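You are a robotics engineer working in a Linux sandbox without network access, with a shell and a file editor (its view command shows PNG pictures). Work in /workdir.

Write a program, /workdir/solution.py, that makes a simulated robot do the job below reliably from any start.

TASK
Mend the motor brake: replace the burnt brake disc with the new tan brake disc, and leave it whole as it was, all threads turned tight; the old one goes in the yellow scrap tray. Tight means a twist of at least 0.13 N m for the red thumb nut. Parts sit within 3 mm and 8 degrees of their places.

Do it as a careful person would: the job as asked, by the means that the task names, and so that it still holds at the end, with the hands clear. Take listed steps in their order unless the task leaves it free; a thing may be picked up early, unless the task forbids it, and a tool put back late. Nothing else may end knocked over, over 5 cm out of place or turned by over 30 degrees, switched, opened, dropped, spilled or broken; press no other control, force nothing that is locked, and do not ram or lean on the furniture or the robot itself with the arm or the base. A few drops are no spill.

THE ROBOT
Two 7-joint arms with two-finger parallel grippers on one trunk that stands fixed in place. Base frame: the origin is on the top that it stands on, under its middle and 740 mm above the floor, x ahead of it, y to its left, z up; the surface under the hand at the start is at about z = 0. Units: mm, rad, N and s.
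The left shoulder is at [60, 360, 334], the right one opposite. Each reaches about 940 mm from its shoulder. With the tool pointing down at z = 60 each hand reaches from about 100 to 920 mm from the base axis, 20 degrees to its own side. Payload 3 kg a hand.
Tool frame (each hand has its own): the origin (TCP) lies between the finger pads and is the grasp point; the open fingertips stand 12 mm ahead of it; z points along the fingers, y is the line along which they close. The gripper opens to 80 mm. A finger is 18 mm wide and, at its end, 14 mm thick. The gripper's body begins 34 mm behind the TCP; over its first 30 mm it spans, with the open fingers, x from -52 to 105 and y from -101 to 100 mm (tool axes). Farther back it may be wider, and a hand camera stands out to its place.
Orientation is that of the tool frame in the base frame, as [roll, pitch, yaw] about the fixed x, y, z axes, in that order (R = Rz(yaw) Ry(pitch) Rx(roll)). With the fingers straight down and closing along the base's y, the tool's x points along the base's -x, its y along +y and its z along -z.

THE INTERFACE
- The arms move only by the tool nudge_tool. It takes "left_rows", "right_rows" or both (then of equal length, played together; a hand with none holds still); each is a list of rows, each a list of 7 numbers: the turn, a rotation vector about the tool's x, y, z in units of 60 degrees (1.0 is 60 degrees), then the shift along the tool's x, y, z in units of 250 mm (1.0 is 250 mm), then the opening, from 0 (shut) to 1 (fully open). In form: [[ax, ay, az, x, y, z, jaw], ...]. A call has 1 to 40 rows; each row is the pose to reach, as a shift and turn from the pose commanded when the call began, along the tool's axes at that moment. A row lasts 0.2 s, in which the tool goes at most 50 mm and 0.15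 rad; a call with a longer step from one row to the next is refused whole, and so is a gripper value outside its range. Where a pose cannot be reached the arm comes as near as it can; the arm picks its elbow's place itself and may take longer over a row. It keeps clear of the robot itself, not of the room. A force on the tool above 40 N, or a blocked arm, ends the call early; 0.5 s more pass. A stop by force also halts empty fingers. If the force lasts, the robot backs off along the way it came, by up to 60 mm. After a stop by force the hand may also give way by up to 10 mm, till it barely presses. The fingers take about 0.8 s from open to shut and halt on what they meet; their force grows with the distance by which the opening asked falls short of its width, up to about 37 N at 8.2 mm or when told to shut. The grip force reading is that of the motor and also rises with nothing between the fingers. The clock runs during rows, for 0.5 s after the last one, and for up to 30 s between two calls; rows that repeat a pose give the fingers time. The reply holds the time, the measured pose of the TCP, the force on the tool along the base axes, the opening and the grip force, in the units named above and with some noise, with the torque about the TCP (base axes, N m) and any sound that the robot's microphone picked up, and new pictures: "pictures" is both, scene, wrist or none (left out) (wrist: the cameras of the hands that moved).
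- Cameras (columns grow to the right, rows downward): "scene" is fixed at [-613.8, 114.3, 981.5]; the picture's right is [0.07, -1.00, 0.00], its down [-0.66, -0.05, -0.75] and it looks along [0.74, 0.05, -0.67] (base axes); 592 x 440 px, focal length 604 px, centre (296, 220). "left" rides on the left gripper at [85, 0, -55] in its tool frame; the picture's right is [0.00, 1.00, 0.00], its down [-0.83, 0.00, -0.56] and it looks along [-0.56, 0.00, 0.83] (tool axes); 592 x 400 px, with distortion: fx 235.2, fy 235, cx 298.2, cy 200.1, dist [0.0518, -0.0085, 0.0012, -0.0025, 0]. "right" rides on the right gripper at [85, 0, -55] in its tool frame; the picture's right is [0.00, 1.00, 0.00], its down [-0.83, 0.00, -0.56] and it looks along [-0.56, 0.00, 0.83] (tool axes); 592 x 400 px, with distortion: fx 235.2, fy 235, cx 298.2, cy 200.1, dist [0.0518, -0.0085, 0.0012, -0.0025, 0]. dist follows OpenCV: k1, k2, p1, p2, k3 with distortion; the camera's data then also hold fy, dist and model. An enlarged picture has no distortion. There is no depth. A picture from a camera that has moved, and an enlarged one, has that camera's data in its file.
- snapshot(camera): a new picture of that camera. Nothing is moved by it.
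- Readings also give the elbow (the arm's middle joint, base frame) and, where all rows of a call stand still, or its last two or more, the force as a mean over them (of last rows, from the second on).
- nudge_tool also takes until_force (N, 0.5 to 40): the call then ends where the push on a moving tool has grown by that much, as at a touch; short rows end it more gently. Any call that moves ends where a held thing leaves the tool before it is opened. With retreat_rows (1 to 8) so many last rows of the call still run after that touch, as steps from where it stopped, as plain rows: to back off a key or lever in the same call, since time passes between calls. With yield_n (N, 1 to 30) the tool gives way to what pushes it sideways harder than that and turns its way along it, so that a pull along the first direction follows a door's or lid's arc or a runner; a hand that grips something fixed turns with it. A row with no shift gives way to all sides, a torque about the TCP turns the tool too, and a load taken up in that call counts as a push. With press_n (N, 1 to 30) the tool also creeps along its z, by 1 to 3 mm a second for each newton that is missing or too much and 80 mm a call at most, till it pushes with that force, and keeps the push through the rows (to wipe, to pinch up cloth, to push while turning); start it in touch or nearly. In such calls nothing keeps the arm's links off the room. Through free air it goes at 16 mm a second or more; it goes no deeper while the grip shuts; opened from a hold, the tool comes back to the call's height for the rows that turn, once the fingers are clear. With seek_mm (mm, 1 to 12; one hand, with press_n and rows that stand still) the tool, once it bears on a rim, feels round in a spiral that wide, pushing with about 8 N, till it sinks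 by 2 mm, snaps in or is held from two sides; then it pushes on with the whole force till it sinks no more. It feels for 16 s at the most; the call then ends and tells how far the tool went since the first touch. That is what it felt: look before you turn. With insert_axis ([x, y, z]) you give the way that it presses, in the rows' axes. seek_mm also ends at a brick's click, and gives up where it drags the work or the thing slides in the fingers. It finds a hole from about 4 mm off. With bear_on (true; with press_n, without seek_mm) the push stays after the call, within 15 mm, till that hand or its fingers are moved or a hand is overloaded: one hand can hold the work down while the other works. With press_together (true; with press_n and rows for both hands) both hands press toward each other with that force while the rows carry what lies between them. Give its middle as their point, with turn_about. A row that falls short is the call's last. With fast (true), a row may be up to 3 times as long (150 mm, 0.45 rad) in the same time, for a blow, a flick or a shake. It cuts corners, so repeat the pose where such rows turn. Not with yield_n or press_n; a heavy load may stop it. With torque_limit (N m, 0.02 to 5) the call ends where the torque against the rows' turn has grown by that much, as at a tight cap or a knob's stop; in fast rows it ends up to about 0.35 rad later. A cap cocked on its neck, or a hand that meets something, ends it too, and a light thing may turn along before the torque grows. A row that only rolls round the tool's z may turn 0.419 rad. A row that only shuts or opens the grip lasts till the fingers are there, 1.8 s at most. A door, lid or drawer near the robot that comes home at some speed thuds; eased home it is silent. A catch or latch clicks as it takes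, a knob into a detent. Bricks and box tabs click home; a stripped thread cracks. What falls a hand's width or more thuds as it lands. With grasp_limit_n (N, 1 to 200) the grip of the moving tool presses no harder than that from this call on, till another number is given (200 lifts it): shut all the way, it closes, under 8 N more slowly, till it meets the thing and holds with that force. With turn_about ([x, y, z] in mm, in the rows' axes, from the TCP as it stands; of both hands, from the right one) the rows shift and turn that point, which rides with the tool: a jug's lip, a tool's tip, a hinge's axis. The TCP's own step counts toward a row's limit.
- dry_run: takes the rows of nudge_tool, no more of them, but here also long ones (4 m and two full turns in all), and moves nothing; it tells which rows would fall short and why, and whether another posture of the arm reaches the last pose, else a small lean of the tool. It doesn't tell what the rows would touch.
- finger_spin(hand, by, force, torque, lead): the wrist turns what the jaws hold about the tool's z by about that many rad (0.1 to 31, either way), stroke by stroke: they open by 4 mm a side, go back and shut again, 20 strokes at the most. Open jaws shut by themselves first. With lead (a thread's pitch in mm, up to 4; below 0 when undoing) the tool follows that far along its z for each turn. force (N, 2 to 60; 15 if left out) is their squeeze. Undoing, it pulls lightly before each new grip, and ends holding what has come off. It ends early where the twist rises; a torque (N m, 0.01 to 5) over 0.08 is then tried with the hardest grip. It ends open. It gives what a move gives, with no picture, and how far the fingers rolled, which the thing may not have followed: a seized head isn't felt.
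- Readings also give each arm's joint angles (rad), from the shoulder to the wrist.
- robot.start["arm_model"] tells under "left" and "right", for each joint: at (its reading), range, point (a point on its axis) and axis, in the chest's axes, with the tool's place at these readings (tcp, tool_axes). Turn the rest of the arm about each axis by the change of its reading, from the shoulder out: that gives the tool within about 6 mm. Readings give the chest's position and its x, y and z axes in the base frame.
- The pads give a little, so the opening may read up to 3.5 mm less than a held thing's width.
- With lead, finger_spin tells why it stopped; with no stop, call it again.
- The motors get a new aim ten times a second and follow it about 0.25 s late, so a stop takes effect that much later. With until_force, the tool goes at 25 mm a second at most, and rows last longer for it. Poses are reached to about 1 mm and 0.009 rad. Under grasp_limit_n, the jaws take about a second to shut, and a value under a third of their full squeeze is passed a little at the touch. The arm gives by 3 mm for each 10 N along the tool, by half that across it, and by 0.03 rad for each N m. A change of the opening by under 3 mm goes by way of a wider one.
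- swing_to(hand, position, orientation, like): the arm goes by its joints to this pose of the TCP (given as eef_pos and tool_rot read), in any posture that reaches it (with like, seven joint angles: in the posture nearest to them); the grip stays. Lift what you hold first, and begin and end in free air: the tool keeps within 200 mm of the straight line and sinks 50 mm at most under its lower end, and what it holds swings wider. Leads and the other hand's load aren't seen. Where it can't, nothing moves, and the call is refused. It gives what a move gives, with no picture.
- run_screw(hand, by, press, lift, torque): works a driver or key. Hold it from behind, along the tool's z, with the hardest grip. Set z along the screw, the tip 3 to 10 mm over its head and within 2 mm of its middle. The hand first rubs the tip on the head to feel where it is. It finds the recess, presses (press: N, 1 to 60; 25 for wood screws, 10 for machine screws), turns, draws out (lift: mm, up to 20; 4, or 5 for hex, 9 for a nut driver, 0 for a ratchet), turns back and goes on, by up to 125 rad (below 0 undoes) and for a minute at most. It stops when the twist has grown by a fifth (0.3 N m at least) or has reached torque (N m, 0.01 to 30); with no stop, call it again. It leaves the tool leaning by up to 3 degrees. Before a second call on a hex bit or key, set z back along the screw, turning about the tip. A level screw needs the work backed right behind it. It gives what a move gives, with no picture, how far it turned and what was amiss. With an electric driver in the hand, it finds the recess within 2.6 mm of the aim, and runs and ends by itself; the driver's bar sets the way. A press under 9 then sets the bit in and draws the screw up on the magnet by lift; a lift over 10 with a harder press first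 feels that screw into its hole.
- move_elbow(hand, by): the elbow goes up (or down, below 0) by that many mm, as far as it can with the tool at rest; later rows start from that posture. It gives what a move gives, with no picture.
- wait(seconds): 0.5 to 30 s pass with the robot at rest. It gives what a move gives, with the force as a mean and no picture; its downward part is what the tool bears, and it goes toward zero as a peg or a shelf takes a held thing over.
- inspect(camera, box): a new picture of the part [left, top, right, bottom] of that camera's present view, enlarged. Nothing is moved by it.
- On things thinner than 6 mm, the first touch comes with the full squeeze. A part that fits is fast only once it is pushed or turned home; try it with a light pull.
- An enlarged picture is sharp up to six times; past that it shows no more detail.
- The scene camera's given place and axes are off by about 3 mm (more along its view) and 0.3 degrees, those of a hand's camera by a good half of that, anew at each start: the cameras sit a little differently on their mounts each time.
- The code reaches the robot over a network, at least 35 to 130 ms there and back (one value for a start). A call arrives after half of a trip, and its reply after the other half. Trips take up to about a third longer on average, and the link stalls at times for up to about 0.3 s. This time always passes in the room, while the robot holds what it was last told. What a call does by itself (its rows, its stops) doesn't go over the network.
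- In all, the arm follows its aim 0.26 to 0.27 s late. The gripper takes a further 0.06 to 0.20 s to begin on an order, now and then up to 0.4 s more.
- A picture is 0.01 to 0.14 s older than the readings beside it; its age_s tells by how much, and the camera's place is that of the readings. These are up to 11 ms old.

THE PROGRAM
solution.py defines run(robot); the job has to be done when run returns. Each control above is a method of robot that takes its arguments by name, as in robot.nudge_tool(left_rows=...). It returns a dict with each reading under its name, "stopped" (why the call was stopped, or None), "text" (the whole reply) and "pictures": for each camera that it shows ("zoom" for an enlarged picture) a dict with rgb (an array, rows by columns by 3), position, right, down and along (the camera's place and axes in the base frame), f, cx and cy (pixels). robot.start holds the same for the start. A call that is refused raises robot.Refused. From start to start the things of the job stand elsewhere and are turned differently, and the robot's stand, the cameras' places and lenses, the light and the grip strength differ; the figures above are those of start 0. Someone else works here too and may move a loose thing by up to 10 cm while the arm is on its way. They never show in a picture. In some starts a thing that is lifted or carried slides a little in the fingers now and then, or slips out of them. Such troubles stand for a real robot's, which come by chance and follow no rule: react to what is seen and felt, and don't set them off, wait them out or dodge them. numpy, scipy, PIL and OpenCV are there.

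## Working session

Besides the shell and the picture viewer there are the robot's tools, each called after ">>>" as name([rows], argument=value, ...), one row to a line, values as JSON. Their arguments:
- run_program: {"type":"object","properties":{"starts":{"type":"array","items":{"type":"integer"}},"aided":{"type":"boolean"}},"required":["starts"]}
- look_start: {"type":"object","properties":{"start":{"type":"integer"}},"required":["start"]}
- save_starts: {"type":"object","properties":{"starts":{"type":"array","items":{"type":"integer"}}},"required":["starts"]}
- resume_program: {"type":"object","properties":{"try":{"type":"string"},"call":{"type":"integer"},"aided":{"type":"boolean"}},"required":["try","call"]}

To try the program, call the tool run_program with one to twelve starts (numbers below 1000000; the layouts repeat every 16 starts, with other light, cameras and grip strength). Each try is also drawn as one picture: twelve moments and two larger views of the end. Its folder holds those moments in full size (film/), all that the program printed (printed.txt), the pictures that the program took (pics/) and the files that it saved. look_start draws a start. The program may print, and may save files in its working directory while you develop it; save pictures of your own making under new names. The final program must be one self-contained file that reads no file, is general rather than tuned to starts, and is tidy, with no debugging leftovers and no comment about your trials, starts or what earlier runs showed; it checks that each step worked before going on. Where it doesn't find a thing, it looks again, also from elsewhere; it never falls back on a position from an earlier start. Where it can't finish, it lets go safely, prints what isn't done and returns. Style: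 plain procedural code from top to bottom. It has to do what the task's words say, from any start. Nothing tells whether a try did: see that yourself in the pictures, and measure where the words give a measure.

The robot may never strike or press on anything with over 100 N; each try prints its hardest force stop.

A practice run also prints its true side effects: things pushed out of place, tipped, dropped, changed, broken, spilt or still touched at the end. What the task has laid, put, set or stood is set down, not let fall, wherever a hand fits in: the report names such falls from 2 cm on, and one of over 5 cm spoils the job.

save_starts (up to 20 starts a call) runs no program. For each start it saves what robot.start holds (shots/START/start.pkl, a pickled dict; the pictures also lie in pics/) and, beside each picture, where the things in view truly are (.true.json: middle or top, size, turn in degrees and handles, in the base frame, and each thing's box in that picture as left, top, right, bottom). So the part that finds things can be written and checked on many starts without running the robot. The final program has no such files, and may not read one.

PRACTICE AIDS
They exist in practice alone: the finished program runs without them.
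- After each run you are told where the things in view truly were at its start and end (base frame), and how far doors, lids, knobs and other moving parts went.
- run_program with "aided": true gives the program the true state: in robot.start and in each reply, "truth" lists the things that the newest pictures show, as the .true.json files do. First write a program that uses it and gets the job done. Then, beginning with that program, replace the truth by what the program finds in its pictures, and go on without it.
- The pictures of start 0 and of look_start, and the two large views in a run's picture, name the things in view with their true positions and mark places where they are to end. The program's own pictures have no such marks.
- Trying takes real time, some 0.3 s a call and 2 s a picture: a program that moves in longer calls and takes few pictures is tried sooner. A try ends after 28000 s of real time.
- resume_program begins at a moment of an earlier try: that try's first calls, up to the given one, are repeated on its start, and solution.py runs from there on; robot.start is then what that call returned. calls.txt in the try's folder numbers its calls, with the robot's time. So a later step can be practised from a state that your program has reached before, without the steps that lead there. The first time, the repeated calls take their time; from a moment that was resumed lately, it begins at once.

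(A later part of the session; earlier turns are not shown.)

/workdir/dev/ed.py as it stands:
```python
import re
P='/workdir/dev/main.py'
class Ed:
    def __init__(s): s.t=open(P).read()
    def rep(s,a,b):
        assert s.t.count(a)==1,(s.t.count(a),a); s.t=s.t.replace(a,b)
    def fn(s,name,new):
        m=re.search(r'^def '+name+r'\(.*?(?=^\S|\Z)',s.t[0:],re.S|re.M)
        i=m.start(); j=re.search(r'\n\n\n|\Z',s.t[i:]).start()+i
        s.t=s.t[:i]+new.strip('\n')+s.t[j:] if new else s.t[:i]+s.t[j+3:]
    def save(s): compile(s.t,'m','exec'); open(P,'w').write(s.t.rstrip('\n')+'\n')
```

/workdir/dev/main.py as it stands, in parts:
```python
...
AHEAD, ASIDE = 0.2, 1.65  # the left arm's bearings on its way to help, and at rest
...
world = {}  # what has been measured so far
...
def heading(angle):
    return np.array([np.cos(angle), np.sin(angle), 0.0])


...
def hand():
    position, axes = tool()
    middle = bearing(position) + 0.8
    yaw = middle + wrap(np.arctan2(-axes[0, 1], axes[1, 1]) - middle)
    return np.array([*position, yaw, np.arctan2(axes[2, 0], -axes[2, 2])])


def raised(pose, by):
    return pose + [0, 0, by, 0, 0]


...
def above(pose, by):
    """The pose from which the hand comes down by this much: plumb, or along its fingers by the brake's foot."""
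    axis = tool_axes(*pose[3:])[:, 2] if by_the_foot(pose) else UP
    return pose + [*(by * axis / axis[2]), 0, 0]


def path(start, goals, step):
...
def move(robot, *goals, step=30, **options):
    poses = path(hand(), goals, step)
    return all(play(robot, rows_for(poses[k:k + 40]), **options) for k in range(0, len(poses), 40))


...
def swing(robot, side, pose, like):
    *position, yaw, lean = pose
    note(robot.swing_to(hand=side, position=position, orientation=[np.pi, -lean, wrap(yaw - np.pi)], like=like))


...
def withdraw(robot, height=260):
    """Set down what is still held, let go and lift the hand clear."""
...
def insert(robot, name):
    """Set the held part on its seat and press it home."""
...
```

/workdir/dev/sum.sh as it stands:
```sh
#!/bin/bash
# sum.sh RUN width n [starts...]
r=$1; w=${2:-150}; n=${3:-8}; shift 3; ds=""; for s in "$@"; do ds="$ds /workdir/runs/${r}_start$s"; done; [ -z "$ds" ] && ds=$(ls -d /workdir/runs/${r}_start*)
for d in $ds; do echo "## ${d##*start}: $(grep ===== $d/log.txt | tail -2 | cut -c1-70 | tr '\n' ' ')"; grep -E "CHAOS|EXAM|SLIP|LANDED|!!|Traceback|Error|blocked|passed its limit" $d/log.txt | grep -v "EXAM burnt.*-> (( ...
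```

```bash
cd /workdir; cp dev/main.py dev/main_v6.py; cat > /tmp/e.py <<'EOF'
import sys; sys.path.insert(0,'/workdir/dev')
from ed import Ed
e=Ed()
e.fn('perch','''
def perch_pose(side, yaw):
    return np.array([*(world["shoulders"][side] + 480 * heading(yaw)[:2]), 620, yaw, 0])


def perch(robot, side, yaw):
    """Swing an arm to this bearing, with its elbow on top and its hand high and upright."""
    swing(robot, side, perch_pose(side, yaw), [yaw if side == "right" else -yaw, -0.1, 0, 1.5, 0, 1.8, 0])
''')
e.rep('''            move(robot, near)
        withdraw(robot, 450)
''','''            move(robot, near)
        elif hand()[2] < 400:
            withdraw(robot)
            move(robot, perch_pose("left", AHEAD))
''')
e.rep('def withdraw(robot, height=260):','def withdraw(robot):')
e.rep('''    if hand()[2] < height:
        clear = above(hand(), 60)
        move(robot, clear, raised(clear, max(height - clear[2], 0)))
''','''    if hand()[2] < 260:
        clear = above(hand(), 60)
        move(robot, clear, raised(clear, max(260 - clear[2], 0)))
''')
e.save()
EOF
python3 /tmp/e.py; grep -n "def turn_over" -A34 dev/main.py; python3 dev/build.py clean
```

```text
931:def turn_over(robot):
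932-    """Hold a part out by its underside, and have the left hand take its hub and stand it on the bench."""
933-    name, part, square = held["name"], PARTS[kind_of(held["name"])], np.pi / 2
934-    lean = wrap(held["lean"] - np.pi)
935-    position = MEETING - tool_axes(square, lean - square) @ held["at"]
936-    approach(robot, [np.array([*position, square, lean])], 0)
937-    swing(robot, "right", [*position, square, lean - square], OFFERING)
938-    origin, axes, offered = held_place()[:3], turn("x", -square), dict(held)
939-    near, pose = (np.array([*(origin + (part["grip"] + by) * axes[:, 2]), -square, -square]) for by in (110, 2))
940-    perch(robot, "left", AHEAD)
941-    swing(robot, "left", near, RECEIVING)
942-    held.clear()
943-    work_with("left", part["opening"] + 12)
944-    try:
945-        move(robot, pose, step=4, until_force=4)
946-        grasp(robot, name, origin, axes)
947-        note(robot.nudge_tool(right_rows=[roll_row(0, min(offered["width"] + 10, 80))]))
948-        offered.clear()
949-        move(robot, near, step=10)
950-        perch(robot, "right", 0.6)
951-        perch(robot, "left", AHEAD)
952-        park(robot)
953-    finally:
954-        if offered:
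955-            set_jaws(robot, part["opening"] + 12)
956-            move(robot, near)
957-        elif hand()[2] < 400:
958-            withdraw(robot)
959-            move(robot, perch_pose("left", AHEAD))
960-        work_with("right", 0 if offered else 80)
961-        held.update(offered)
962-        for side, yaw in (("left", AHEAD), ("left", ASIDE), ("right", 0.6)):
963-            perch(robot, side, yaw)
964-
965-
65972
```

```bash
cd /workdir; sed -i 's/        elif hand()\[2\] < 400:/        else:/' dev/main.py; python3 dev/build.py clean
```

```text
65956
```

>>> run_program(starts=[64,65,66,67,69,71,73,74,75,76,77,78])

```text
start 64: the program ran to its end; ended at 1207 s after 619 calls; force stops 0; side effects: none; picture: runs/037_start64/film.png
truly, at the start (base frame, mm): tan brake disc middle [360.0, 115.0, 10.0], turned -164.0 degrees; brake cover middle [293.0, 187.0, 112.0], turned -135.0 degrees; leaflet middle [612.0, 23.0, 133.0], turned -130.0 degrees; wing nut middle [356.0, -16.0, 10.0], turned -147.0 degrees
truly, at the end (base frame, mm): tan brake disc middle [294.0, 188.0, 87.0], turned 45.0 degrees; brake cover middle [293.0, 187.0, 112.0], turned -135.0 degrees; burnt brake disc middle [199.0, -4.0, 14.0], turned -124.0 degrees; yellow scrap tray middle [202.0, -4.0, 15.0], turned -135.0 degrees; wing nut middle [356.0, -16.0, 10.0], turned -147.0 degrees; leaflet middle [612.0, 23.0, 133.0], turned -130.0 degrees

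start 65: the program ran to its end; ended at 1219 s after 670 calls; force stops 2, the hardest at 51 N; side effects: none; picture: runs/037_start65/film.png
truly, at the start (base frame, mm): tan brake disc middle [112.0, 230.0, 10.0], turned -65.0 degrees; brake cover middle [223.0, 117.0, 112.0], turned -135.0 degrees; brk scrap top [131.0, -74.0, 4.0], turned -135.0 degrees; leaflet middle [653.0, 84.0, 133.0], turned -142.0 degrees
truly, at the end (base frame, mm): brake cover middle [223.0, 117.0, 112.0], turned -135.0 degrees; burnt brake disc middle [140.0, -74.0, 14.0], turned -91.0 degrees; brk scrap top [131.0, -74.0, 4.0], turned -135.0 degrees; yellow scrap tray middle [131.0, -74.0, 15.0], turned -135.0 degrees; wing nut middle [285.0, -87.0, 10.0], turned -147.0 degrees
fit the new disc: the hand met something on its way
refit nut 3: the fingers did not close on the nut 3
refit nut 3: the nut 3 slipped out of the fingers

start 66: the program ran to its end; ended at 1215 s after 656 calls; force stops 0; side effects: none; picture: runs/037_start66/film.png
truly, at the start (base frame, mm): tan brake disc middle [177.0, 133.0, 10.0], turned 14.0 degrees; brake cover middle [293.0, 187.0, 112.0], turned -135.0 degrees; brk scrap top [202.0, -4.0, 4.0], turned -135.0 degrees; leaflet middle [589.0, 151.0, 133.0], turned -128.0 degrees; wing nut middle [356.0, -16.0, 10.0], turned -147.0 degrees
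truly, at the end (base frame, mm): brake cover middle [293.0, 187.0, 112.0], turned -106.0 degrees; burnt brake disc middle [199.0, -2.0, 14.0], turned -123.0 degrees; brk scrap top [202.0, -4.0, 4.0], turned -135.0 degrees; yellow scrap tray middle [202.0, -4.0, 15.0], turned -135.0 degrees; wing nut middle [356.0, -16.0, 10.0], turned -147.0 degrees; leaflet middle [589.0, 151.0, 133.0], turned -128.0 degrees
take off the cover: the cover slipped out of the fingers
take off the pressure plate: the plate slipped out of the fingers
refit the code wheel: the fingers did not close on the wheel

start 67: the program ran to its end; ended at 1492 s after 1094 calls; force stops 0; side effects: none; picture: runs/037_start67/film.png
truly, at the start (base frame, mm): tan brake disc middle [167.0, 204.0, 10.0], turned 75.0 degrees; brake cover middle [223.0, 117.0, 112.0], turned -135.0 degrees; leaflet middle [523.0, 116.0, 133.0], turned -139.0 degrees; wing nut middle [285.0, -87.0, 10.0], turned -147.0 degrees
truly, at the end (base frame, mm): brake cover middle [223.0, 117.0, 112.0], turned 136.0 degrees; burnt brake disc middle [133.0, -73.0, 14.0], turned -90.0 degrees; yellow scrap tray middle [131.0, -74.0, 15.0], turned -135.0 degrees; wing nut middle [285.0, -87.0, 10.0], turned -147.0 degrees; leaflet middle [523.0, 116.0, 133.0], turned -139.0 degrees
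take off the cover: the cover slipped out of the fingers
take off the cover: the cover slipped out of the fingers
take off the pressure plate: the plate slipped out of the fingers
fit the new disc: the disc slipped out of the fingers

start 69: the program ran to its end; ended at 1151 s after 582 calls; force stops 0; side effects: none; picture: runs/037_start69/film.png
truly, at the start (base frame, mm): tan brake disc middle [341.0, -14.0, 10.0], turned 106.0 degrees; brake cover middle [225.0, 90.0, 112.0], turned -90.0 degrees; brk scrap top [120.0, -109.0, 4.0], turned 92.0 degrees; leaflet middle [516.0, 367.0, 133.0], turned -78.0 degrees; wing nut middle [413.0, -10.0, 10.0], turned -102.0 degrees
truly, at the end (base frame, mm): tan brake disc middle [225.0, 90.0, 87.0], turned 89.0 degrees; brake cover middle [225.0, 90.0, 112.0], turned -91.0 degrees; burnt brake disc middle [118.0, -110.0, 14.0], turned -56.0 degrees; brk scrap top [120.0, -109.0, 4.0], turned 92.0 degrees; wing nut middle [413.0, -10.0, 10.0], turned -102.0 degrees; yellow scrap tray middle [120.0, -109.0, 15.0], turned 92.0 degrees; leaflet middle [516.0, 367.0, 133.0], turned -78.0 degrees
refit the cover: the cover does not go on

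start 71: the program ran to its end; ended at 1142 s after 569 calls; force stops 0; side effects: none; picture: runs/037_start71/film.png
truly, at the start (base frame, mm): tan brake disc middle [112.0, 202.0, 10.0], turned -87.0 degrees; brake cover middle [293.0, 187.0, 112.0], turned -135.0 degrees; brk scrap top [202.0, -4.0, 4.0], turned -135.0 degrees; wing nut middle [356.0, -16.0, 10.0], turned -147.0 degrees; leaflet middle [724.0, 210.0, 133.0], turned -124.0 degrees
truly, at the end (base frame, mm): brake cover middle [293.0, 187.0, 112.0], turned -135.0 degrees; burnt brake disc middle [203.0, -7.0, 14.0], turned -124.0 degrees; brk scrap top [202.0, -4.0, 4.0], turned -135.0 degrees; yellow scrap tray middle [202.0, -4.0, 15.0], turned -135.0 degrees; wing nut middle [356.0, -16.0, 10.0], turned -147.0 degrees

start 73: the program ran to its end; ended at 1127 s after 553 calls; force stops 0; side effects: none; picture: runs/037_start73/film.png
truly, at the start (base frame, mm): tan brake disc middle [363.0, 128.0, 10.0], turned -64.0 degrees; brake cover middle [223.0, 117.0, 112.0], turned -135.0 degrees; brk scrap top [131.0, -74.0, 4.0], turned -135.0 degrees; leaflet middle [581.0, -57.0, 133.0], turned -135.0 degrees; wing nut middle [285.0, -87.0, 10.0], turned -147.0 degrees
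truly, at the end (base frame, mm): tan brake disc middle [223.0, 117.0, 87.0], turned -45.0 degrees; brake cover middle [223.0, 117.0, 112.0], turned -135.0 degrees; burnt brake disc middle [135.0, -74.0, 14.0], turned -90.0 degrees; brk scrap top [131.0, -74.0, 4.0], turned -135.0 degrees; wing nut middle [285.0, -87.0, 10.0], turned -147.0 degrees; yellow scrap tray middle [131.0, -74.0, 15.0], turned -135.0 degrees; leaflet middle [581.0, -57.0, 133.0], turned -135.0 degrees

start 74: the program ran to its end; ended at 1260 s after 703 calls; force stops 0; side effects: none; picture: runs/037_start74/film.png
truly, at the start (base frame, mm): tan brake disc middle [74.0, 201.0, 10.0], turned 17.0 degrees; brake cover middle [223.0, 117.0, 112.0], turned -135.0 degrees; brk scrap top [131.0, -74.0, 4.0], turned -135.0 degrees; leaflet middle [560.0, -37.0, 133.0], turned -138.0 degrees; wing nut middle [285.0, -87.0, 10.0], turned -147.0 degrees
truly, at the end (base frame, mm): brake cover middle [223.0, 117.0, 112.0], turned -135.0 degrees; burnt brake disc middle [133.0, -77.0, 14.0], turned -89.0 degrees; brk scrap top [131.0, -74.0, 4.0], turned -135.0 degrees; yellow scrap tray middle [131.0, -74.0, 15.0], turned -135.0 degrees; wing nut middle [285.0, -87.0, 10.0], turned -147.0 degrees; leaflet middle [560.0, -37.0, 133.0], turned -138.0 degrees
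take off nut 2: the nut 2 slipped out of the fingers

start 75: the program ran to its end; ended at 1146 s after 583 calls; force stops 0; side effects: none; picture: runs/037_start75/film.png
truly, at the start (base frame, mm): tan brake disc middle [98.0, 140.0, 10.0], turned 27.0 degrees; brake cover middle [223.0, 117.0, 112.0], turned -135.0 degrees; leaflet middle [600.0, 63.0, 133.0], turned -142.0 degrees
truly, at the end (base frame, mm): brake cover middle [223.0, 117.0, 112.0], turned -135.0 degrees; burnt brake disc middle [167.0, -26.0, 14.0], turned -114.0 degrees; yellow scrap tray middle [164.0, -28.0, 15.0], turned 140.0 degrees; wing nut middle [285.0, -87.0, 10.0], turned -147.0 degrees; leaflet middle [600.0, 63.0, 133.0], turned -142.0 degrees

start 76: the program ran to its end; ended at 1149 s after 741 calls; force stops 1, the hardest at 40 N; side effects: none; picture: runs/037_start76/film.png
truly, at the start (base frame, mm): tan brake disc middle [4.0, 173.0, 10.0], turned 74.0 degrees; brake cover middle [223.0, 117.0, 112.0], turned -135.0 degrees; brk scrap top [131.0, -74.0, 4.0], turned -135.0 degrees; leaflet middle [524.0, 154.0, 133.0], turned -133.0 degrees; wing nut middle [285.0, -87.0, 10.0], turned -147.0 degrees
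truly, at the end (base frame, mm): brake cover middle [223.0, 117.0, 112.0], turned -135.0 degrees; burnt brake disc middle [129.0, -75.0, 14.0], turned -89.0 degrees; brk scrap top [131.0, -74.0, 4.0], turned -135.0 degrees; wing nut middle [285.0, -87.0, 10.0], turned -147.0 degrees; yellow scrap tray middle [131.0, -74.0, 15.0], turned -135.0 degrees; leaflet middle [524.0, 154.0, 133.0], turned -133.0 degrees

start 77: the program ran to its end; ended at 1118 s after 572 calls; force stops 0; side effects: none; picture: runs/037_start77/film.png
truly, at the start (base frame, mm): tan brake disc middle [96.0, 211.0, 10.0], turned -176.0 degrees; brake cover middle [293.0, 187.0, 112.0], turned -135.0 degrees; brk scrap top [193.0, 32.0, 4.0], turned -155.0 degrees; leaflet middle [695.0, 112.0, 133.0], turned -122.0 degrees; wing nut middle [356.0, -16.0, 10.0], turned -147.0 degrees
truly, at the end (base frame, mm): brake cover middle [293.0, 187.0, 112.0], turned -135.0 degrees; burnt brake disc middle [190.0, 32.0, 14.0], turned -111.0 degrees; brk scrap top [193.0, 32.0, 4.0], turned -155.0 degrees; yellow scrap tray middle [193.0, 32.0, 15.0], turned -155.0 degrees; wing nut middle [356.0, -16.0, 10.0], turned -147.0 degrees; leaflet middle [695.0, 112.0, 133.0], turned -122.0 degrees

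start 78: the program ran to its end; ended at 1132 s after 598 calls; force stops 1, the hardest at 40 N; side effects: none; picture: runs/037_start78/film.png
truly, at the start (base frame, mm): tan brake disc middle [19.0, 165.0, 10.0], turned 80.0 degrees; brake cover middle [223.0, 117.0, 112.0], turned -135.0 degrees; brk scrap top [131.0, -74.0, 4.0], turned -135.0 degrees; leaflet middle [526.0, 49.0, 133.0], turned -120.0 degrees; wing nut middle [285.0, -87.0, 10.0], turned -147.0 degrees
truly, at the end (base frame, mm): brake cover middle [223.0, 117.0, 112.0], turned -135.0 degrees; burnt brake disc middle [135.0, -73.0, 14.0], turned -89.0 degrees; brk scrap top [131.0, -74.0, 4.0], turned -135.0 degrees; wing nut middle [285.0, -87.0, 10.0], turned -147.0 degrees; yellow scrap tray middle [131.0, -74.0, 15.0], turned -135.0 degrees; leaflet middle [526.0, 49.0, 133.0], turned -120.0 degrees
```

```bash
cd /workdir; ls runs/037_start67 runs/037_start67/film | head -40; for s in 65 76 78; do echo "## $s"; grep -n -i -E "limit|blocked|above 40|force on" runs/037_start$s/calls.txt | grep -v "changed by" | cut -c1-260 | head; done; head -5 runs/037_start65/calls.txt | cut -c1-200
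```

```text
runs/037_start67:
calls.txt
film
film.png
pics
printed.txt
solution.py

runs/037_start67/film:
00_0s.png
01_48s.png
02_83s.png
03_142s.png
04_223s.png
05_319s.png
06_514s.png
07_677s.png
08_835s.png
09_1045s.png
10_1228s.png
11_1492s.png
## 65
## 76
## 78
1 1.2 s nudge_tool
2 4.0 s swing_to
3 4.1 s dry_run
4 5.7 s nudge_tool
5 7.3 s nudge_tool
```

View /workdir/runs/037_start67/film.png

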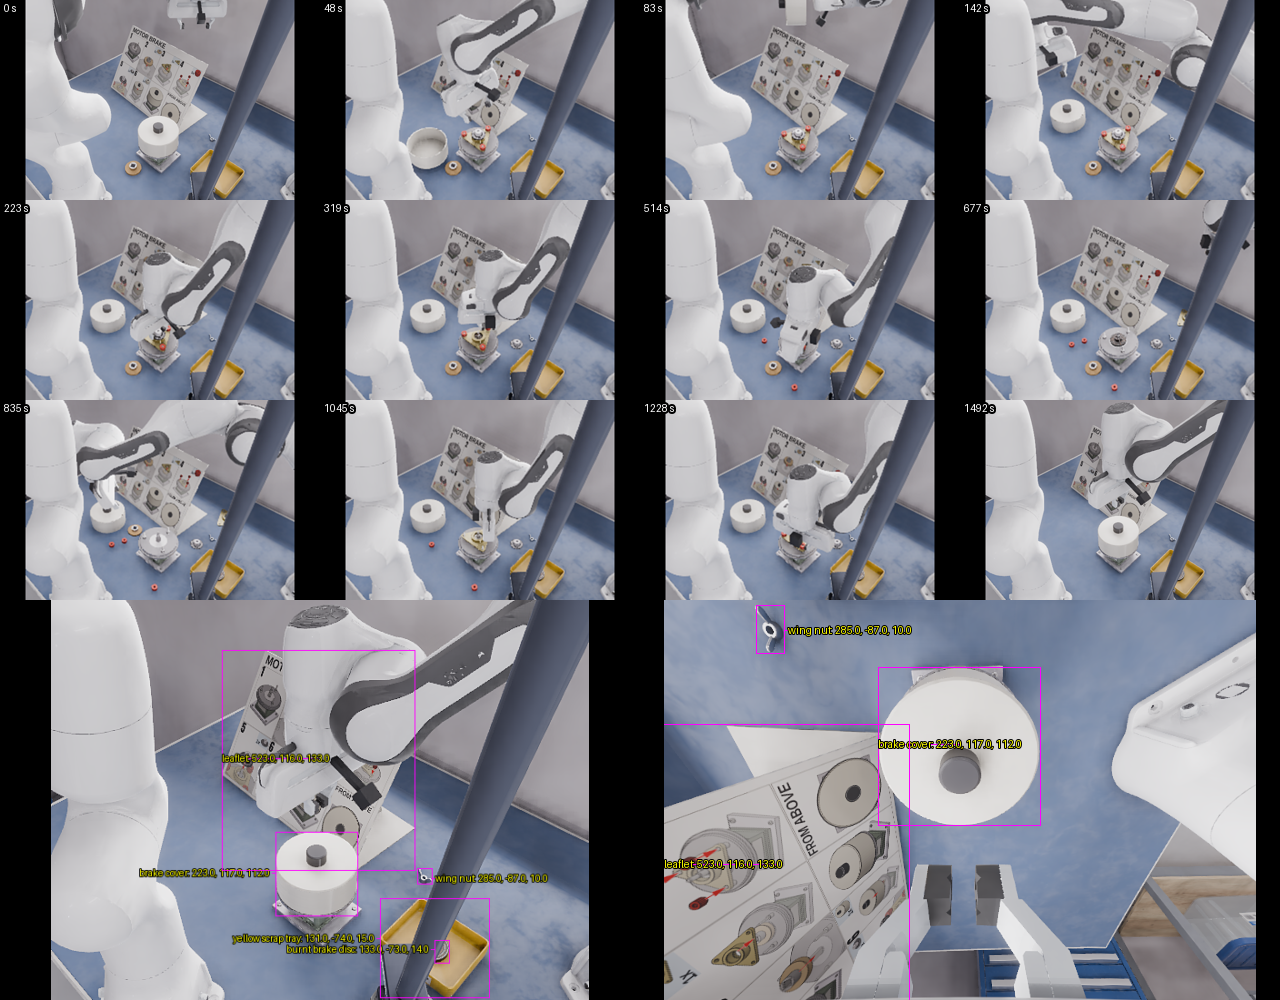

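View /workdir/runs/037_start65/film.png

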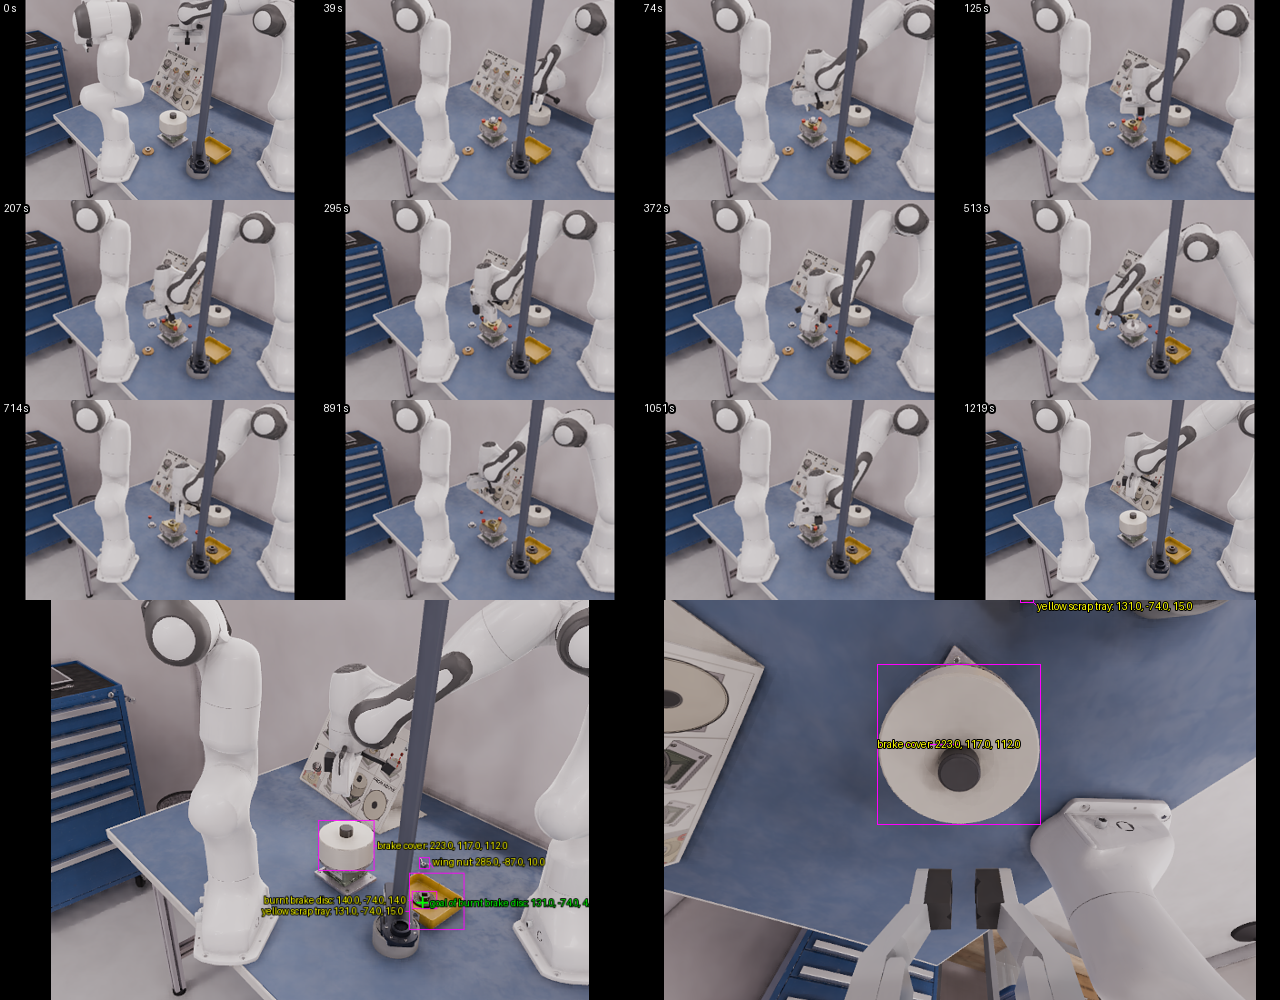

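```bash
cd /workdir; ls runs/037_start65/pics | head -80 | tr '\n' ' '; cat runs/037_start65/printed.txt; awk '{print $4}' runs/037_start76/calls.txt | sort | uniq -c; awk 'NF>4' runs/037_start76/calls.txt | head
```

```text
000_left.json 000_left.png 000_right.json 000_right.png 000_scene.json 000_scene.png 008_right.json 008_right.png 012_right.json 012_right.png 015_right.json 015_right.png 018_right.json 018_right.png 024_zoom.json 024_zoom.png 029_zoom.json 029_zoom.png 049_zoom.json 049_zoom.png 054_zoom.json 054_zoom.png 061_zoom.json 061_zoom.png 067_zoom.json 067_zoom.png 073_zoom.json 073_zoom.png 265_zoom.json 265_zoom.png 269_zoom.json 269_zoom.png 273_zoom.json 273_zoom.png 283_right.json 283_right.png 292_zoom.json 292_zoom.png 297_zoom.json 297_zoom.png 300_zoom.json 300_zoom.png 329_zoom.json 329_zoom.png 351_zoom.json 351_zoom.png 374_zoom.json 374_zoom.png 396_zoom.json 396_zoom.png 454_zoom.json 454_zoom.png 508_zoom.json 508_zoom.png 513_right.json 513_right.png 519_zoom.json 519_zoom.png 524_zoom.json 524_zoom.png 530_zoom.json 530_zoom.png 538_zoom.json 538_zoom.png 545_right.json 545_right.png 550_zoom.json 550_zoom.png 554_zoom.json 554_zoom.png 560_zoom.json 560_zoom.png 567_zoom.json 567_zoom.png 686_zoom.json 686_zoom.png 710_zoom.json 710_zoom.png fit the new disc: the hand met something on its way
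refit nut 3: the fingers did not close on the nut 3
refit nut 3: the nut 3 slipped out of the fingers
    211 dry_run
     21 inspect
      6 move_elbow
    497 nudge_tool
      5 snapshot
      1 swing_to
```

```bash
cd /workdir; cp solution.py dev/clean_v6.py; python3 dev/build.py
```

```text
74473
```

>>> run_program(starts=[65,76,78,69,66,67,79,81,83,92,94,99], aided=true)

```text
start 65: the program ran to its end; ended at 1178 s after 640 calls; force stops 0; side effects: none; picture: runs/038_start65/film.png
truly, at the start (base frame, mm): tan brake disc middle [112.0, 230.0, 10.0], turned -65.0 degrees; brake cover middle [223.0, 117.0, 112.0], turned -135.0 degrees; brk scrap top [131.0, -74.0, 4.0], turned -135.0 degrees; leaflet middle [653.0, 84.0, 133.0], turned -142.0 degrees
truly, at the end (base frame, mm): brake cover middle [223.0, 117.0, 112.0], turned -132.0 degrees; burnt brake disc middle [137.0, -74.0, 14.0], turned -91.0 degrees; brk scrap top [131.0, -74.0, 4.0], turned -135.0 degrees; yellow scrap tray middle [131.0, -74.0, 15.0], turned -135.0 degrees; wing nut middle [285.0, -87.0, 10.0], turned -147.0 degrees

start 76: the program ran to its end; ended at 1234 s after 787 calls; force stops 0; side effects: none; picture: runs/038_start76/film.png
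truly, at the start (base frame, mm): tan brake disc middle [4.0, 173.0, 10.0], turned 74.0 degrees; brake cover middle [223.0, 117.0, 112.0], turned -135.0 degrees; brk scrap top [131.0, -74.0, 4.0], turned -135.0 degrees; leaflet middle [524.0, 154.0, 133.0], turned -133.0 degrees; wing nut middle [285.0, -87.0, 10.0], turned -147.0 degrees
truly, at the end (base frame, mm): brake cover middle [223.0, 117.0, 112.0], turned -135.0 degrees; burnt brake disc middle [129.0, -76.0, 14.0], turned -89.0 degrees; brk scrap top [131.0, -74.0, 4.0], turned -135.0 degrees; wing nut middle [285.0, -87.0, 10.0], turned -147.0 degrees; yellow scrap tray middle [131.0, -74.0, 15.0], turned -135.0 degrees; leaflet middle [524.0, 154.0, 133.0], turned -133.0 degrees

start 78: the program ran to its end; ended at 1132 s after 606 calls; force stops 0; side effects: none; picture: runs/038_start78/film.png
truly, at the start (base frame, mm): tan brake disc middle [19.0, 165.0, 10.0], turned 80.0 degrees; brake cover middle [223.0, 117.0, 112.0], turned -135.0 degrees; brk scrap top [131.0, -74.0, 4.0], turned -135.0 degrees; leaflet middle [526.0, 49.0, 133.0], turned -120.0 degrees; wing nut middle [285.0, -87.0, 10.0], turned -147.0 degrees
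truly, at the end (base frame, mm): brake cover middle [223.0, 117.0, 112.0], turned -135.0 degrees; burnt brake disc middle [134.0, -75.0, 14.0], turned -89.0 degrees; brk scrap top [131.0, -74.0, 4.0], turned -135.0 degrees; wing nut middle [285.0, -87.0, 10.0], turned -147.0 degrees; yellow scrap tray middle [131.0, -74.0, 15.0], turned -135.0 degrees; leaflet middle [526.0, 49.0, 133.0], turned -120.0 degrees

start 69: the program ran to its end; ended at 1176 s after 609 calls; force stops 0; side effects: none; picture: runs/038_start69/film.png
truly, at the start (base frame, mm): tan brake disc middle [341.0, -14.0, 10.0], turned 106.0 degrees; brake cover middle [225.0, 90.0, 112.0], turned -90.0 degrees; brk scrap top [120.0, -109.0, 4.0], turned 92.0 degrees; leaflet middle [516.0, 367.0, 133.0], turned -78.0 degrees; wing nut middle [413.0, -10.0, 10.0], turned -102.0 degrees
truly, at the end (base frame, mm): tan brake disc middle [225.0, 90.0, 87.0], turned 90.0 degrees; brake cover middle [225.0, 90.0, 112.0], turned -90.0 degrees; burnt brake disc middle [117.0, -111.0, 14.0], turned -57.0 degrees; brk scrap top [120.0, -109.0, 4.0], turned 92.0 degrees; wing nut middle [413.0, -10.0, 10.0], turned -102.0 degrees; yellow scrap tray middle [120.0, -109.0, 15.0], turned 92.0 degrees; leaflet middle [516.0, 367.0, 133.0], turned -78.0 degrees

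start 66: the program ran to its end; ended at 1129 s after 571 calls; force stops 0; side effects: none; picture: runs/038_start66/film.png
truly, at the start (base frame, mm): tan brake disc middle [177.0, 133.0, 10.0], turned 14.0 degrees; brake cover middle [293.0, 187.0, 112.0], turned -135.0 degrees; brk scrap top [202.0, -4.0, 4.0], turned -135.0 degrees; leaflet middle [589.0, 151.0, 133.0], turned -128.0 degrees; wing nut middle [356.0, -16.0, 10.0], turned -147.0 degrees
truly, at the end (base frame, mm): brake cover middle [293.0, 187.0, 112.0], turned -135.0 degrees; burnt brake disc middle [200.0, -1.0, 14.0], turned -123.0 degrees; brk scrap top [202.0, -4.0, 4.0], turned -135.0 degrees; yellow scrap tray middle [202.0, -4.0, 15.0], turned -135.0 degrees; wing nut middle [356.0, -16.0, 10.0], turned -147.0 degrees; leaflet middle [589.0, 151.0, 133.0], turned -128.0 degrees

start 67: the program ran to its end; ended at 1233 s after 669 calls; force stops 1, the hardest at 40 N; side effects: none; picture: runs/038_start67/film.png
truly, at the start (base frame, mm): tan brake disc middle [167.0, 204.0, 10.0], turned 75.0 degrees; brake cover middle [223.0, 117.0, 112.0], turned -135.0 degrees; leaflet middle [523.0, 116.0, 133.0], turned -139.0 degrees; wing nut middle [285.0, -87.0, 10.0], turned -147.0 degrees
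truly, at the end (base frame, mm): brake cover middle [223.0, 117.0, 112.0], turned -135.0 degrees; burnt brake disc middle [130.0, -71.0, 14.0], turned -90.0 degrees; yellow scrap tray middle [131.0, -74.0, 15.0], turned -135.0 degrees; wing nut middle [285.0, -87.0, 10.0], turned -147.0 degrees; leaflet middle [523.0, 116.0, 133.0], turned -139.0 degrees

start 79: the program ran to its end; ended at 1302 s after 662 calls; force stops 0; side effects: none; picture: runs/038_start79/film.png
truly, at the start (base frame, mm): tan brake disc middle [167.0, 199.0, 10.0], turned -157.0 degrees; brake cover middle [223.0, 117.0, 112.0], turned -135.0 degrees; leaflet middle [621.0, 229.0, 133.0], turned -145.0 degrees; wing nut middle [285.0, -87.0, 10.0], turned -147.0 degrees
truly, at the end (base frame, mm): brake cover middle [223.0, 117.0, 112.0], turned -135.0 degrees; yellow scrap tray middle [131.0, -74.0, 15.0], turned -135.0 degrees; wing nut middle [285.0, -87.0, 10.0], turned -147.0 degrees

start 81: the program ran to its end; ended at 1227 s after 672 calls; force stops 2, the hardest at 40 N; side effects: none; picture: runs/038_start81/film.png
truly, at the start (base frame, mm): tan brake disc middle [112.0, 230.0, 10.0], turned -65.0 degrees; brake cover middle [223.0, 117.0, 112.0], turned -135.0 degrees; leaflet middle [653.0, 84.0, 133.0], turned -142.0 degrees; wing nut middle [285.0, -87.0, 10.0], turned -147.0 degrees
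truly, at the end (base frame, mm): brake cover middle [223.0, 117.0, 112.0], turned -135.0 degrees; burnt brake disc middle [131.0, -75.0, 14.0], turned -89.0 degrees; yellow scrap tray middle [131.0, -74.0, 15.0], turned -135.0 degrees; wing nut middle [285.0, -87.0, 10.0], turned -147.0 degrees

start 83: the program ran to its end; ended at 1261 s after 709 calls; force stops 1, the hardest at 40 N; side effects: none; picture: runs/038_start83/film.png
truly, at the start (base frame, mm): tan brake disc middle [167.0, 204.0, 10.0], turned 75.0 degrees; brake cover middle [223.0, 117.0, 112.0], turned -135.0 degrees; brk scrap top [131.0, -74.0, 4.0], turned -135.0 degrees; leaflet middle [523.0, 116.0, 133.0], turned -139.0 degrees
truly, at the end (base frame, mm): brake cover middle [223.0, 117.0, 112.0], turned -135.0 degrees; burnt brake disc middle [129.0, -75.0, 14.0], turned -89.0 degrees; brk scrap top [131.0, -74.0, 4.0], turned -135.0 degrees; yellow scrap tray middle [131.0, -74.0, 15.0], turned -135.0 degrees; wing nut middle [285.0, -87.0, 10.0], turned -147.0 degrees; leaflet middle [531.0, 122.0, 133.0], turned -139.0 degrees

start 92: the program ran to its end; ended at 1443 s after 2116 calls; force stops 0; side effects: none; picture: runs/038_start92/film.png
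truly, at the start (base frame, mm): tan brake disc middle [4.0, 173.0, 10.0], turned 74.0 degrees; brake cover middle [223.0, 117.0, 112.0], turned -135.0 degrees; brk scrap top [131.0, -74.0, 4.0], turned -135.0 degrees; leaflet middle [524.0, 154.0, 133.0], turned -133.0 degrees
truly, at the end (base frame, mm): brake cover middle [223.0, 117.0, 112.0], turned -139.0 degrees; burnt brake disc middle [131.0, -72.0, 14.0], turned -89.0 degrees; brk scrap top [131.0, -74.0, 4.0], turned -135.0 degrees; yellow scrap tray middle [131.0, -74.0, 15.0], turned -135.0 degrees; wing nut middle [285.0, -87.0, 10.0], turned -147.0 degrees; leaflet middle [524.0, 154.0, 133.0], turned -133.0 degrees

start 94: the program ran to its end; ended at 1355 s after 1406 calls; force stops 0; side effects: none; picture: runs/038_start94/film.png
truly, at the start (base frame, mm): tan brake disc middle [19.0, 165.0, 10.0], turned 80.0 degrees; brake cover middle [223.0, 117.0, 112.0], turned -135.0 degrees; brk scrap top [131.0, -74.0, 4.0], turned -135.0 degrees; leaflet middle [526.0, 49.0, 133.0], turned -120.0 degrees
truly, at the end (base frame, mm): brake cover middle [223.0, 117.0, 112.0], turned -135.0 degrees; burnt brake disc middle [135.0, -76.0, 14.0], turned -90.0 degrees; wing nut middle [285.0, -87.0, 10.0], turned -147.0 degrees; yellow scrap tray middle [131.0, -74.0, 15.0], turned -135.0 degrees; leaflet middle [526.0, 49.0, 133.0], turned -120.0 degrees

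start 99: the program ran to its end; ended at 696 s after 422 calls; force stops 0; side effects: none; picture: runs/038_start99/film.png
truly, at the start (base frame, mm): tan brake disc middle [167.0, 204.0, 10.0], turned 75.0 degrees; brake cover middle [223.0, 117.0, 112.0], turned -135.0 degrees; brk scrap top [131.0, -74.0, 4.0], turned -135.0 degrees; leaflet middle [523.0, 116.0, 133.0], turned -139.0 degrees
truly, at the end (base frame, mm): tan brake disc middle [223.0, 117.0, 88.0], turned 135.0 degrees; pressure plate middle [485.0, -158.0, 9.0], turned -148.0 degrees; red thumb nut middle [287.0, 242.0, 7.0], turned 113.0 degrees; red thumb nut middle [276.0, 304.0, 7.0], turned -63.0 degrees; red thumb nut middle [88.0, 135.0, 7.0], turned 91.0 degrees; code wheel middle [258.0, -28.0, 9.0], turned -112.0 degrees; brake cover middle [421.0, 290.0, 40.0], turned -135.0 degrees; burnt brake disc middle [127.0, -75.0, 14.0], turned -90.0 degrees; brk scrap top [131.0, -74.0, 4.0], turned -135.0 degrees; leaflet middle [523.0, 116.0, 133.0], turned -139.0 degrees; wing nut middle [285.0, -87.0, 10.0], turned -147.0 degrees
Not done: refit the pressure plate
```

```bash
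cd /workdir; bash dev/sum.sh 038 200 14
```

```text
## 65:  619 1143.8 ===== 20 refit the cover real 967 wall 230  640 1178.0 ===== end real 989 wall 230 
 28 33.4 SLIP cover from [222.4 118.3 145.1 1.42 0 ] at [264.6 61.6 214.7 1.38 -0 ]
 30 33.4 LANDED cover [[223, 117, 113], -134, 0]
 30 33.4 !! take off the cover: the cover slipped out of the fingers
 49 53.2 EXAM cover [222 119 115.] 66 3 -> [223 , 118.1, 113.2], 1 true [[223, 117, 113], 0] 5s
 77 90.8 EXAM cover [ 412 -126 40.] 25 3 -> [ 411.4, -124.3, 39 ], 0 true [[411, -126, 40], 0] 2s
## 66:  550 1093.6 ===== 20 refit the cover real 890 wall 238  571 1128.5 ===== end real 913 wall 238 
## 67:  649 1200.4 ===== 20 refit the cover real 1042 wall 242  669 1233.4 ===== end real 1067 wall 242 
 331 565.4 EXAM disc [168 204 10.] 25 3 -> [166.4, 204.8, 9.5], 1 true [[167, 204, 10], 0] 5s
 557 1054.5 > r 20 {'until_force': 3} stopped in row 18 the force on the tool passed its limit at [175.6, 104.6, 117.4] F [0.8, -0.3, -0.9] T 0.0 [137] w 5.8
## 69:  589 1142.0 ===== 20 refit the cover real 923 wall 177  609 1175.5 ===== end real 945 wall 177 
 306 575.8 EXAM plate [348 232 8.] 25 3 -> None true [] 9s
 332 600.1 EXAM plate [277 255 8.] 25 3 -> [278.5, 257 , 8.8], 1 true [[289, 265, 9], 0] 8s
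## 76:  760 1190.6 ===== 20 refit the cover real 1088 wall 225  787 1234.2 ===== end real 1119 wall 168 
 507 743.1 !! refit nut 2: the fingers did not close on the nut 2
 536 776.3 EXAM nut [205 351 7.] 25 3 -> [204.7, 349.9, 7.2], 3 true [[205, 351, 7], 0] 4s
## 78:  586 1100.3 ===== 20 refit the cover real 928 wall 221  606 1131.8 ===== end real 948 wall 221 
## 79:  642 1267.6 ===== 20 refit the cover real 1033 wall 218  662 1301.8 ===== end real 1061 wall 218 
 300 558.2 EXAM disc [162 200 10.] 25 3 -> [166.1, 199.9, 10.3], 0 true [[167, 199, 10], 0] 7s
 337 603.9 EXAM disc [166 200 10.] 25 3 -> [166.3, 199.7, 10.2], 0 true [[167, 199, 10], 0] 5s
## 81:  652 1194.0 ===== 20 refit the cover real 1006 wall 253  672 1227.3 ===== end real 1033 wall 243 
 281 501.6 !! fit the new disc: the hand met something over the disc
 307 530.7 EXAM disc [112 229 10.] 25 3 -> [112.3, 228.8, 10.1], 1 true [[112, 230, 10], 0] 5s
 388 642.8 !! refit nut 1: the fingers did not close on the nut 1
 408 663.9 EXAM nut [259 -54 7.] 25 3 -> [259.1, -54 , 7 ], 0 true [[259, -53, 7], 0] 5s
 427 710.6 > r 34 {'press_n': 4, 'torque_limit': 0.12} stopped in row 5 the force on the tool passed its limit at 4 [252, 82.6, 103.2] F [-0.5, -0.6, -0.2] T 0.04 [] w 32.1
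 516 941.5 > r 20 {'until_force': 3} stopped in row 18 the force on the tool passed its limit at [234.2, 163.1, 117.2] F [-0.1, 0, 0.1] T -0.02 [-134] w 5.4
## 83:  689 1228.9 ===== 20 refit the cover real 1090 wall 184  709 1260.8 ===== end real 1113 wall 184 
 339 573.0 EXAM disc [168 204 10.] 25 3 -> [166.4, 204.8, 9.4], 0 true [[167, 204, 10], 0] 5s
 492 836.6 > r 19 {'until_force': 3} stopped in row 17 the force on the tool passed its limit at [256.6, 82.4, 117.2] F [0.1, -1.7, 4.3] T -0.02 [133] w 5.3
## 92: 2091 1385.5 ===== 20 refit the cover real 1905 wall 254 2116 1442.7 ===== end real 1966 wall 159 
## 94: 1386 1322.8 ===== 20 refit the cover real 1481 wall 180 1406 1354.6 ===== end real 1503 wall 180 
 407 538.7 !! fit the new disc: the hand met something over the disc
 508 572.2 EXAM disc [ 20 165 10.] 25 3 -> [ 20 , 165.1, 9.7], 0 true [[19, 165, 10], 0] 3s
## 99:  361 631.0 ===== 12 refit the pressure plate real 569 wall 237  422 696.2 ===== end real 627 wall 237 
 304 550.6 EXAM disc [165 202 10.] 25 3 -> [165.9, 204.3, 9.5], 0 true [[167, 204, 10], 0] 8s
 394 668.6 EXAM plate [ 407 -179 8.] 25 3 -> None true [] 5s
 401 679.2 > r 5 {} stopped in row 3 the arm was blocked; the commanded pose is [525.6, -160.8, 270.2] F [0.8, -0.7, -0.1] T 0.04 [] w 80.2
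 402 681.3 !! refit the pressure plate: the hand met something on its way
 406 682.5 > r 5 {} stopped in row 5 the arm was blocked hand on something outs [513.6, -167.4, 273] F [-0.5, 0.2, 0.2] T -0.01 [] w 80.2
 407 684.4 > r 5 {} stopped in row 4 the arm was blocked hand on something outs [513.7, -173, 270.4] F [0.4, 0.2, 0.5] T -0.01 [] w 80.2
 407 685.6 !! refit the pressure plate: the hand met something on its way
 411 686.7 > r 5 {} stopped in row 4 the arm was blocked; the commanded pose is [510, -171.2, 286.2] F [0.3, -0.2, -0.3] T 0.01 [] w 80.2
 412 688.2 > r 3 {} stopped in row 3 the arm was blocked hand on something outs [509.7, -171.7, 286] F [-0.2, -0.1, 0.3] T 0.0 [] w 80.2
 412 689.2 !! refit the pressure plate: the hand met something on its way
 416 690.4 > r 10 {} stopped in row 5 the arm was blocked hand on something outs [513.9, -163.8, 348.1] F [0.8, -0.7, 0.3] T 0.0 [] w 80.2
 417 692.1 > r 4 {} stopped in row 4 the arm was blocked; the commanded pose is [509.2, -169.7, 330.6] F [0.6, 0.1, 0] T 0.01 [] w 80.2
 417 693.3 !! refit the pressure plate: the hand met something on its way
 421 694.4 > r 10 {} stopped in row 2 the arm was blocked; the commanded pose is [509.1, -170, 333] F [0.9, -0.7, -0.4] T 0.04 [] w 80.2
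```

```bash
cd /workdir; sed -n '/===== 12/,$p' runs/038_start99/log.txt | cut -c1-230 | head -60
```

```text
 361 631.0 ===== 12 refit the pressure plate real 569 wall 237
 369 642.3 approach (([ 403.48, -181.67, 19. , 2.22, 0. ]), 'q', ([ 0.7, 0.1, -0.2, 2.8, 0.1, 0.3, -1.8]), '')
 370 642.3 fit_outline [ 406.98 -179.38 0. ] [ 0.  0. -49.03] 1.0
 373 646.3 approach (([ 406.98, -179.38, 19. , 1.87, 0. ]), 'q', ([ 0.6, 0.1, -0.1, 2.7, 0.1, 0.3, -1.4]), '')
 374 646.3 fit_outline [ 409.67 -175.2  0. ] [ 0.  0. -82.23] 0.08
 382 657.3 approach (([ 459.73, -199.94, 196.04, -0.37, 0.4 ]), 'q', ([ 0.3, 0. , -0. , 2.4, 0.3, 1.1, 0.5]), '')
 389 665.8 approach (([ 430.77, -233.55, 195.25, 1.98, -0.2 ]), 'q', ([ 0.7, -0.2, -0.5, 2.7, 0.1, 0.7, -1.8]), '')
 393 668.6 approach (([ 395.39, -237.4 , 195.25, 1.37, -0.2 ]), 'q', ([ 0.6, -0.4, -0.3, 2.9, 0.1, 0.5, -1.2]), '')
 394 668.6 EXAM plate [ 407. -179. 8.] 25 3 -> None true [] 5s
 401 679.2 > r 5 {} stopped in row 3 the arm was blocked; the commanded pose is [525.6, -160.8, 270.2] F [0.8, -0.7, -0.1] T 0.04 [] w 80.2
 402 681.3 !! refit the pressure plate: the hand met something on its way
 406 682.5 > r 5 {} stopped in row 5 the arm was blocked (hand on something outs [513.6, -167.4, 273.0] F [-0.5, 0.2, 0.2] T -0.01 [] w 80.2
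 407 684.4 > r 5 {} stopped in row 4 the arm was blocked (hand on something outs [513.7, -173.0, 270.4] F [0.4, 0.2, 0.5] T -0.01 [] w 80.2
 407 685.6 !! refit the pressure plate: the hand met something on its way
 411 686.7 > r 5 {} stopped in row 4 the arm was blocked; the commanded pose is [510.0, -171.2, 286.2] F [0.3, -0.2, -0.3] T 0.01 [] w 80.2
 412 688.2 > r 3 {} stopped in row 3 the arm was blocked (hand on something outs [509.7, -171.7, 286.0] F [-0.2, -0.1, 0.3] T 0.0 [] w 80.2
 412 689.2 !! refit the pressure plate: the hand met something on its way
 416 690.4 > r 10 {} stopped in row 5 the arm was blocked (hand on something outs [513.9, -163.8, 348.1] F [0.8, -0.7, 0.3] T 0.0 [] w 80.2
 417 692.1 > r 4 {} stopped in row 4 the arm was blocked; the commanded pose is [509.2, -169.7, 330.6] F [0.6, 0.1, 0.0] T 0.01 [] w 80.2
 417 693.3 !! refit the pressure plate: the hand met something on its way
 421 694.4 > r 10 {} stopped in row 2 the arm was blocked; the commanded pose is [509.1, -170.0, 333.0] F [0.9, -0.7, -0.4] T 0.04 [] w 80.2
 422 696.2 !! refit the pressure plate: the hand met something on its way
 422 696.2 !! Not done: refit the pressure plate
 422 696.2 ===== end real 627 wall 237
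```

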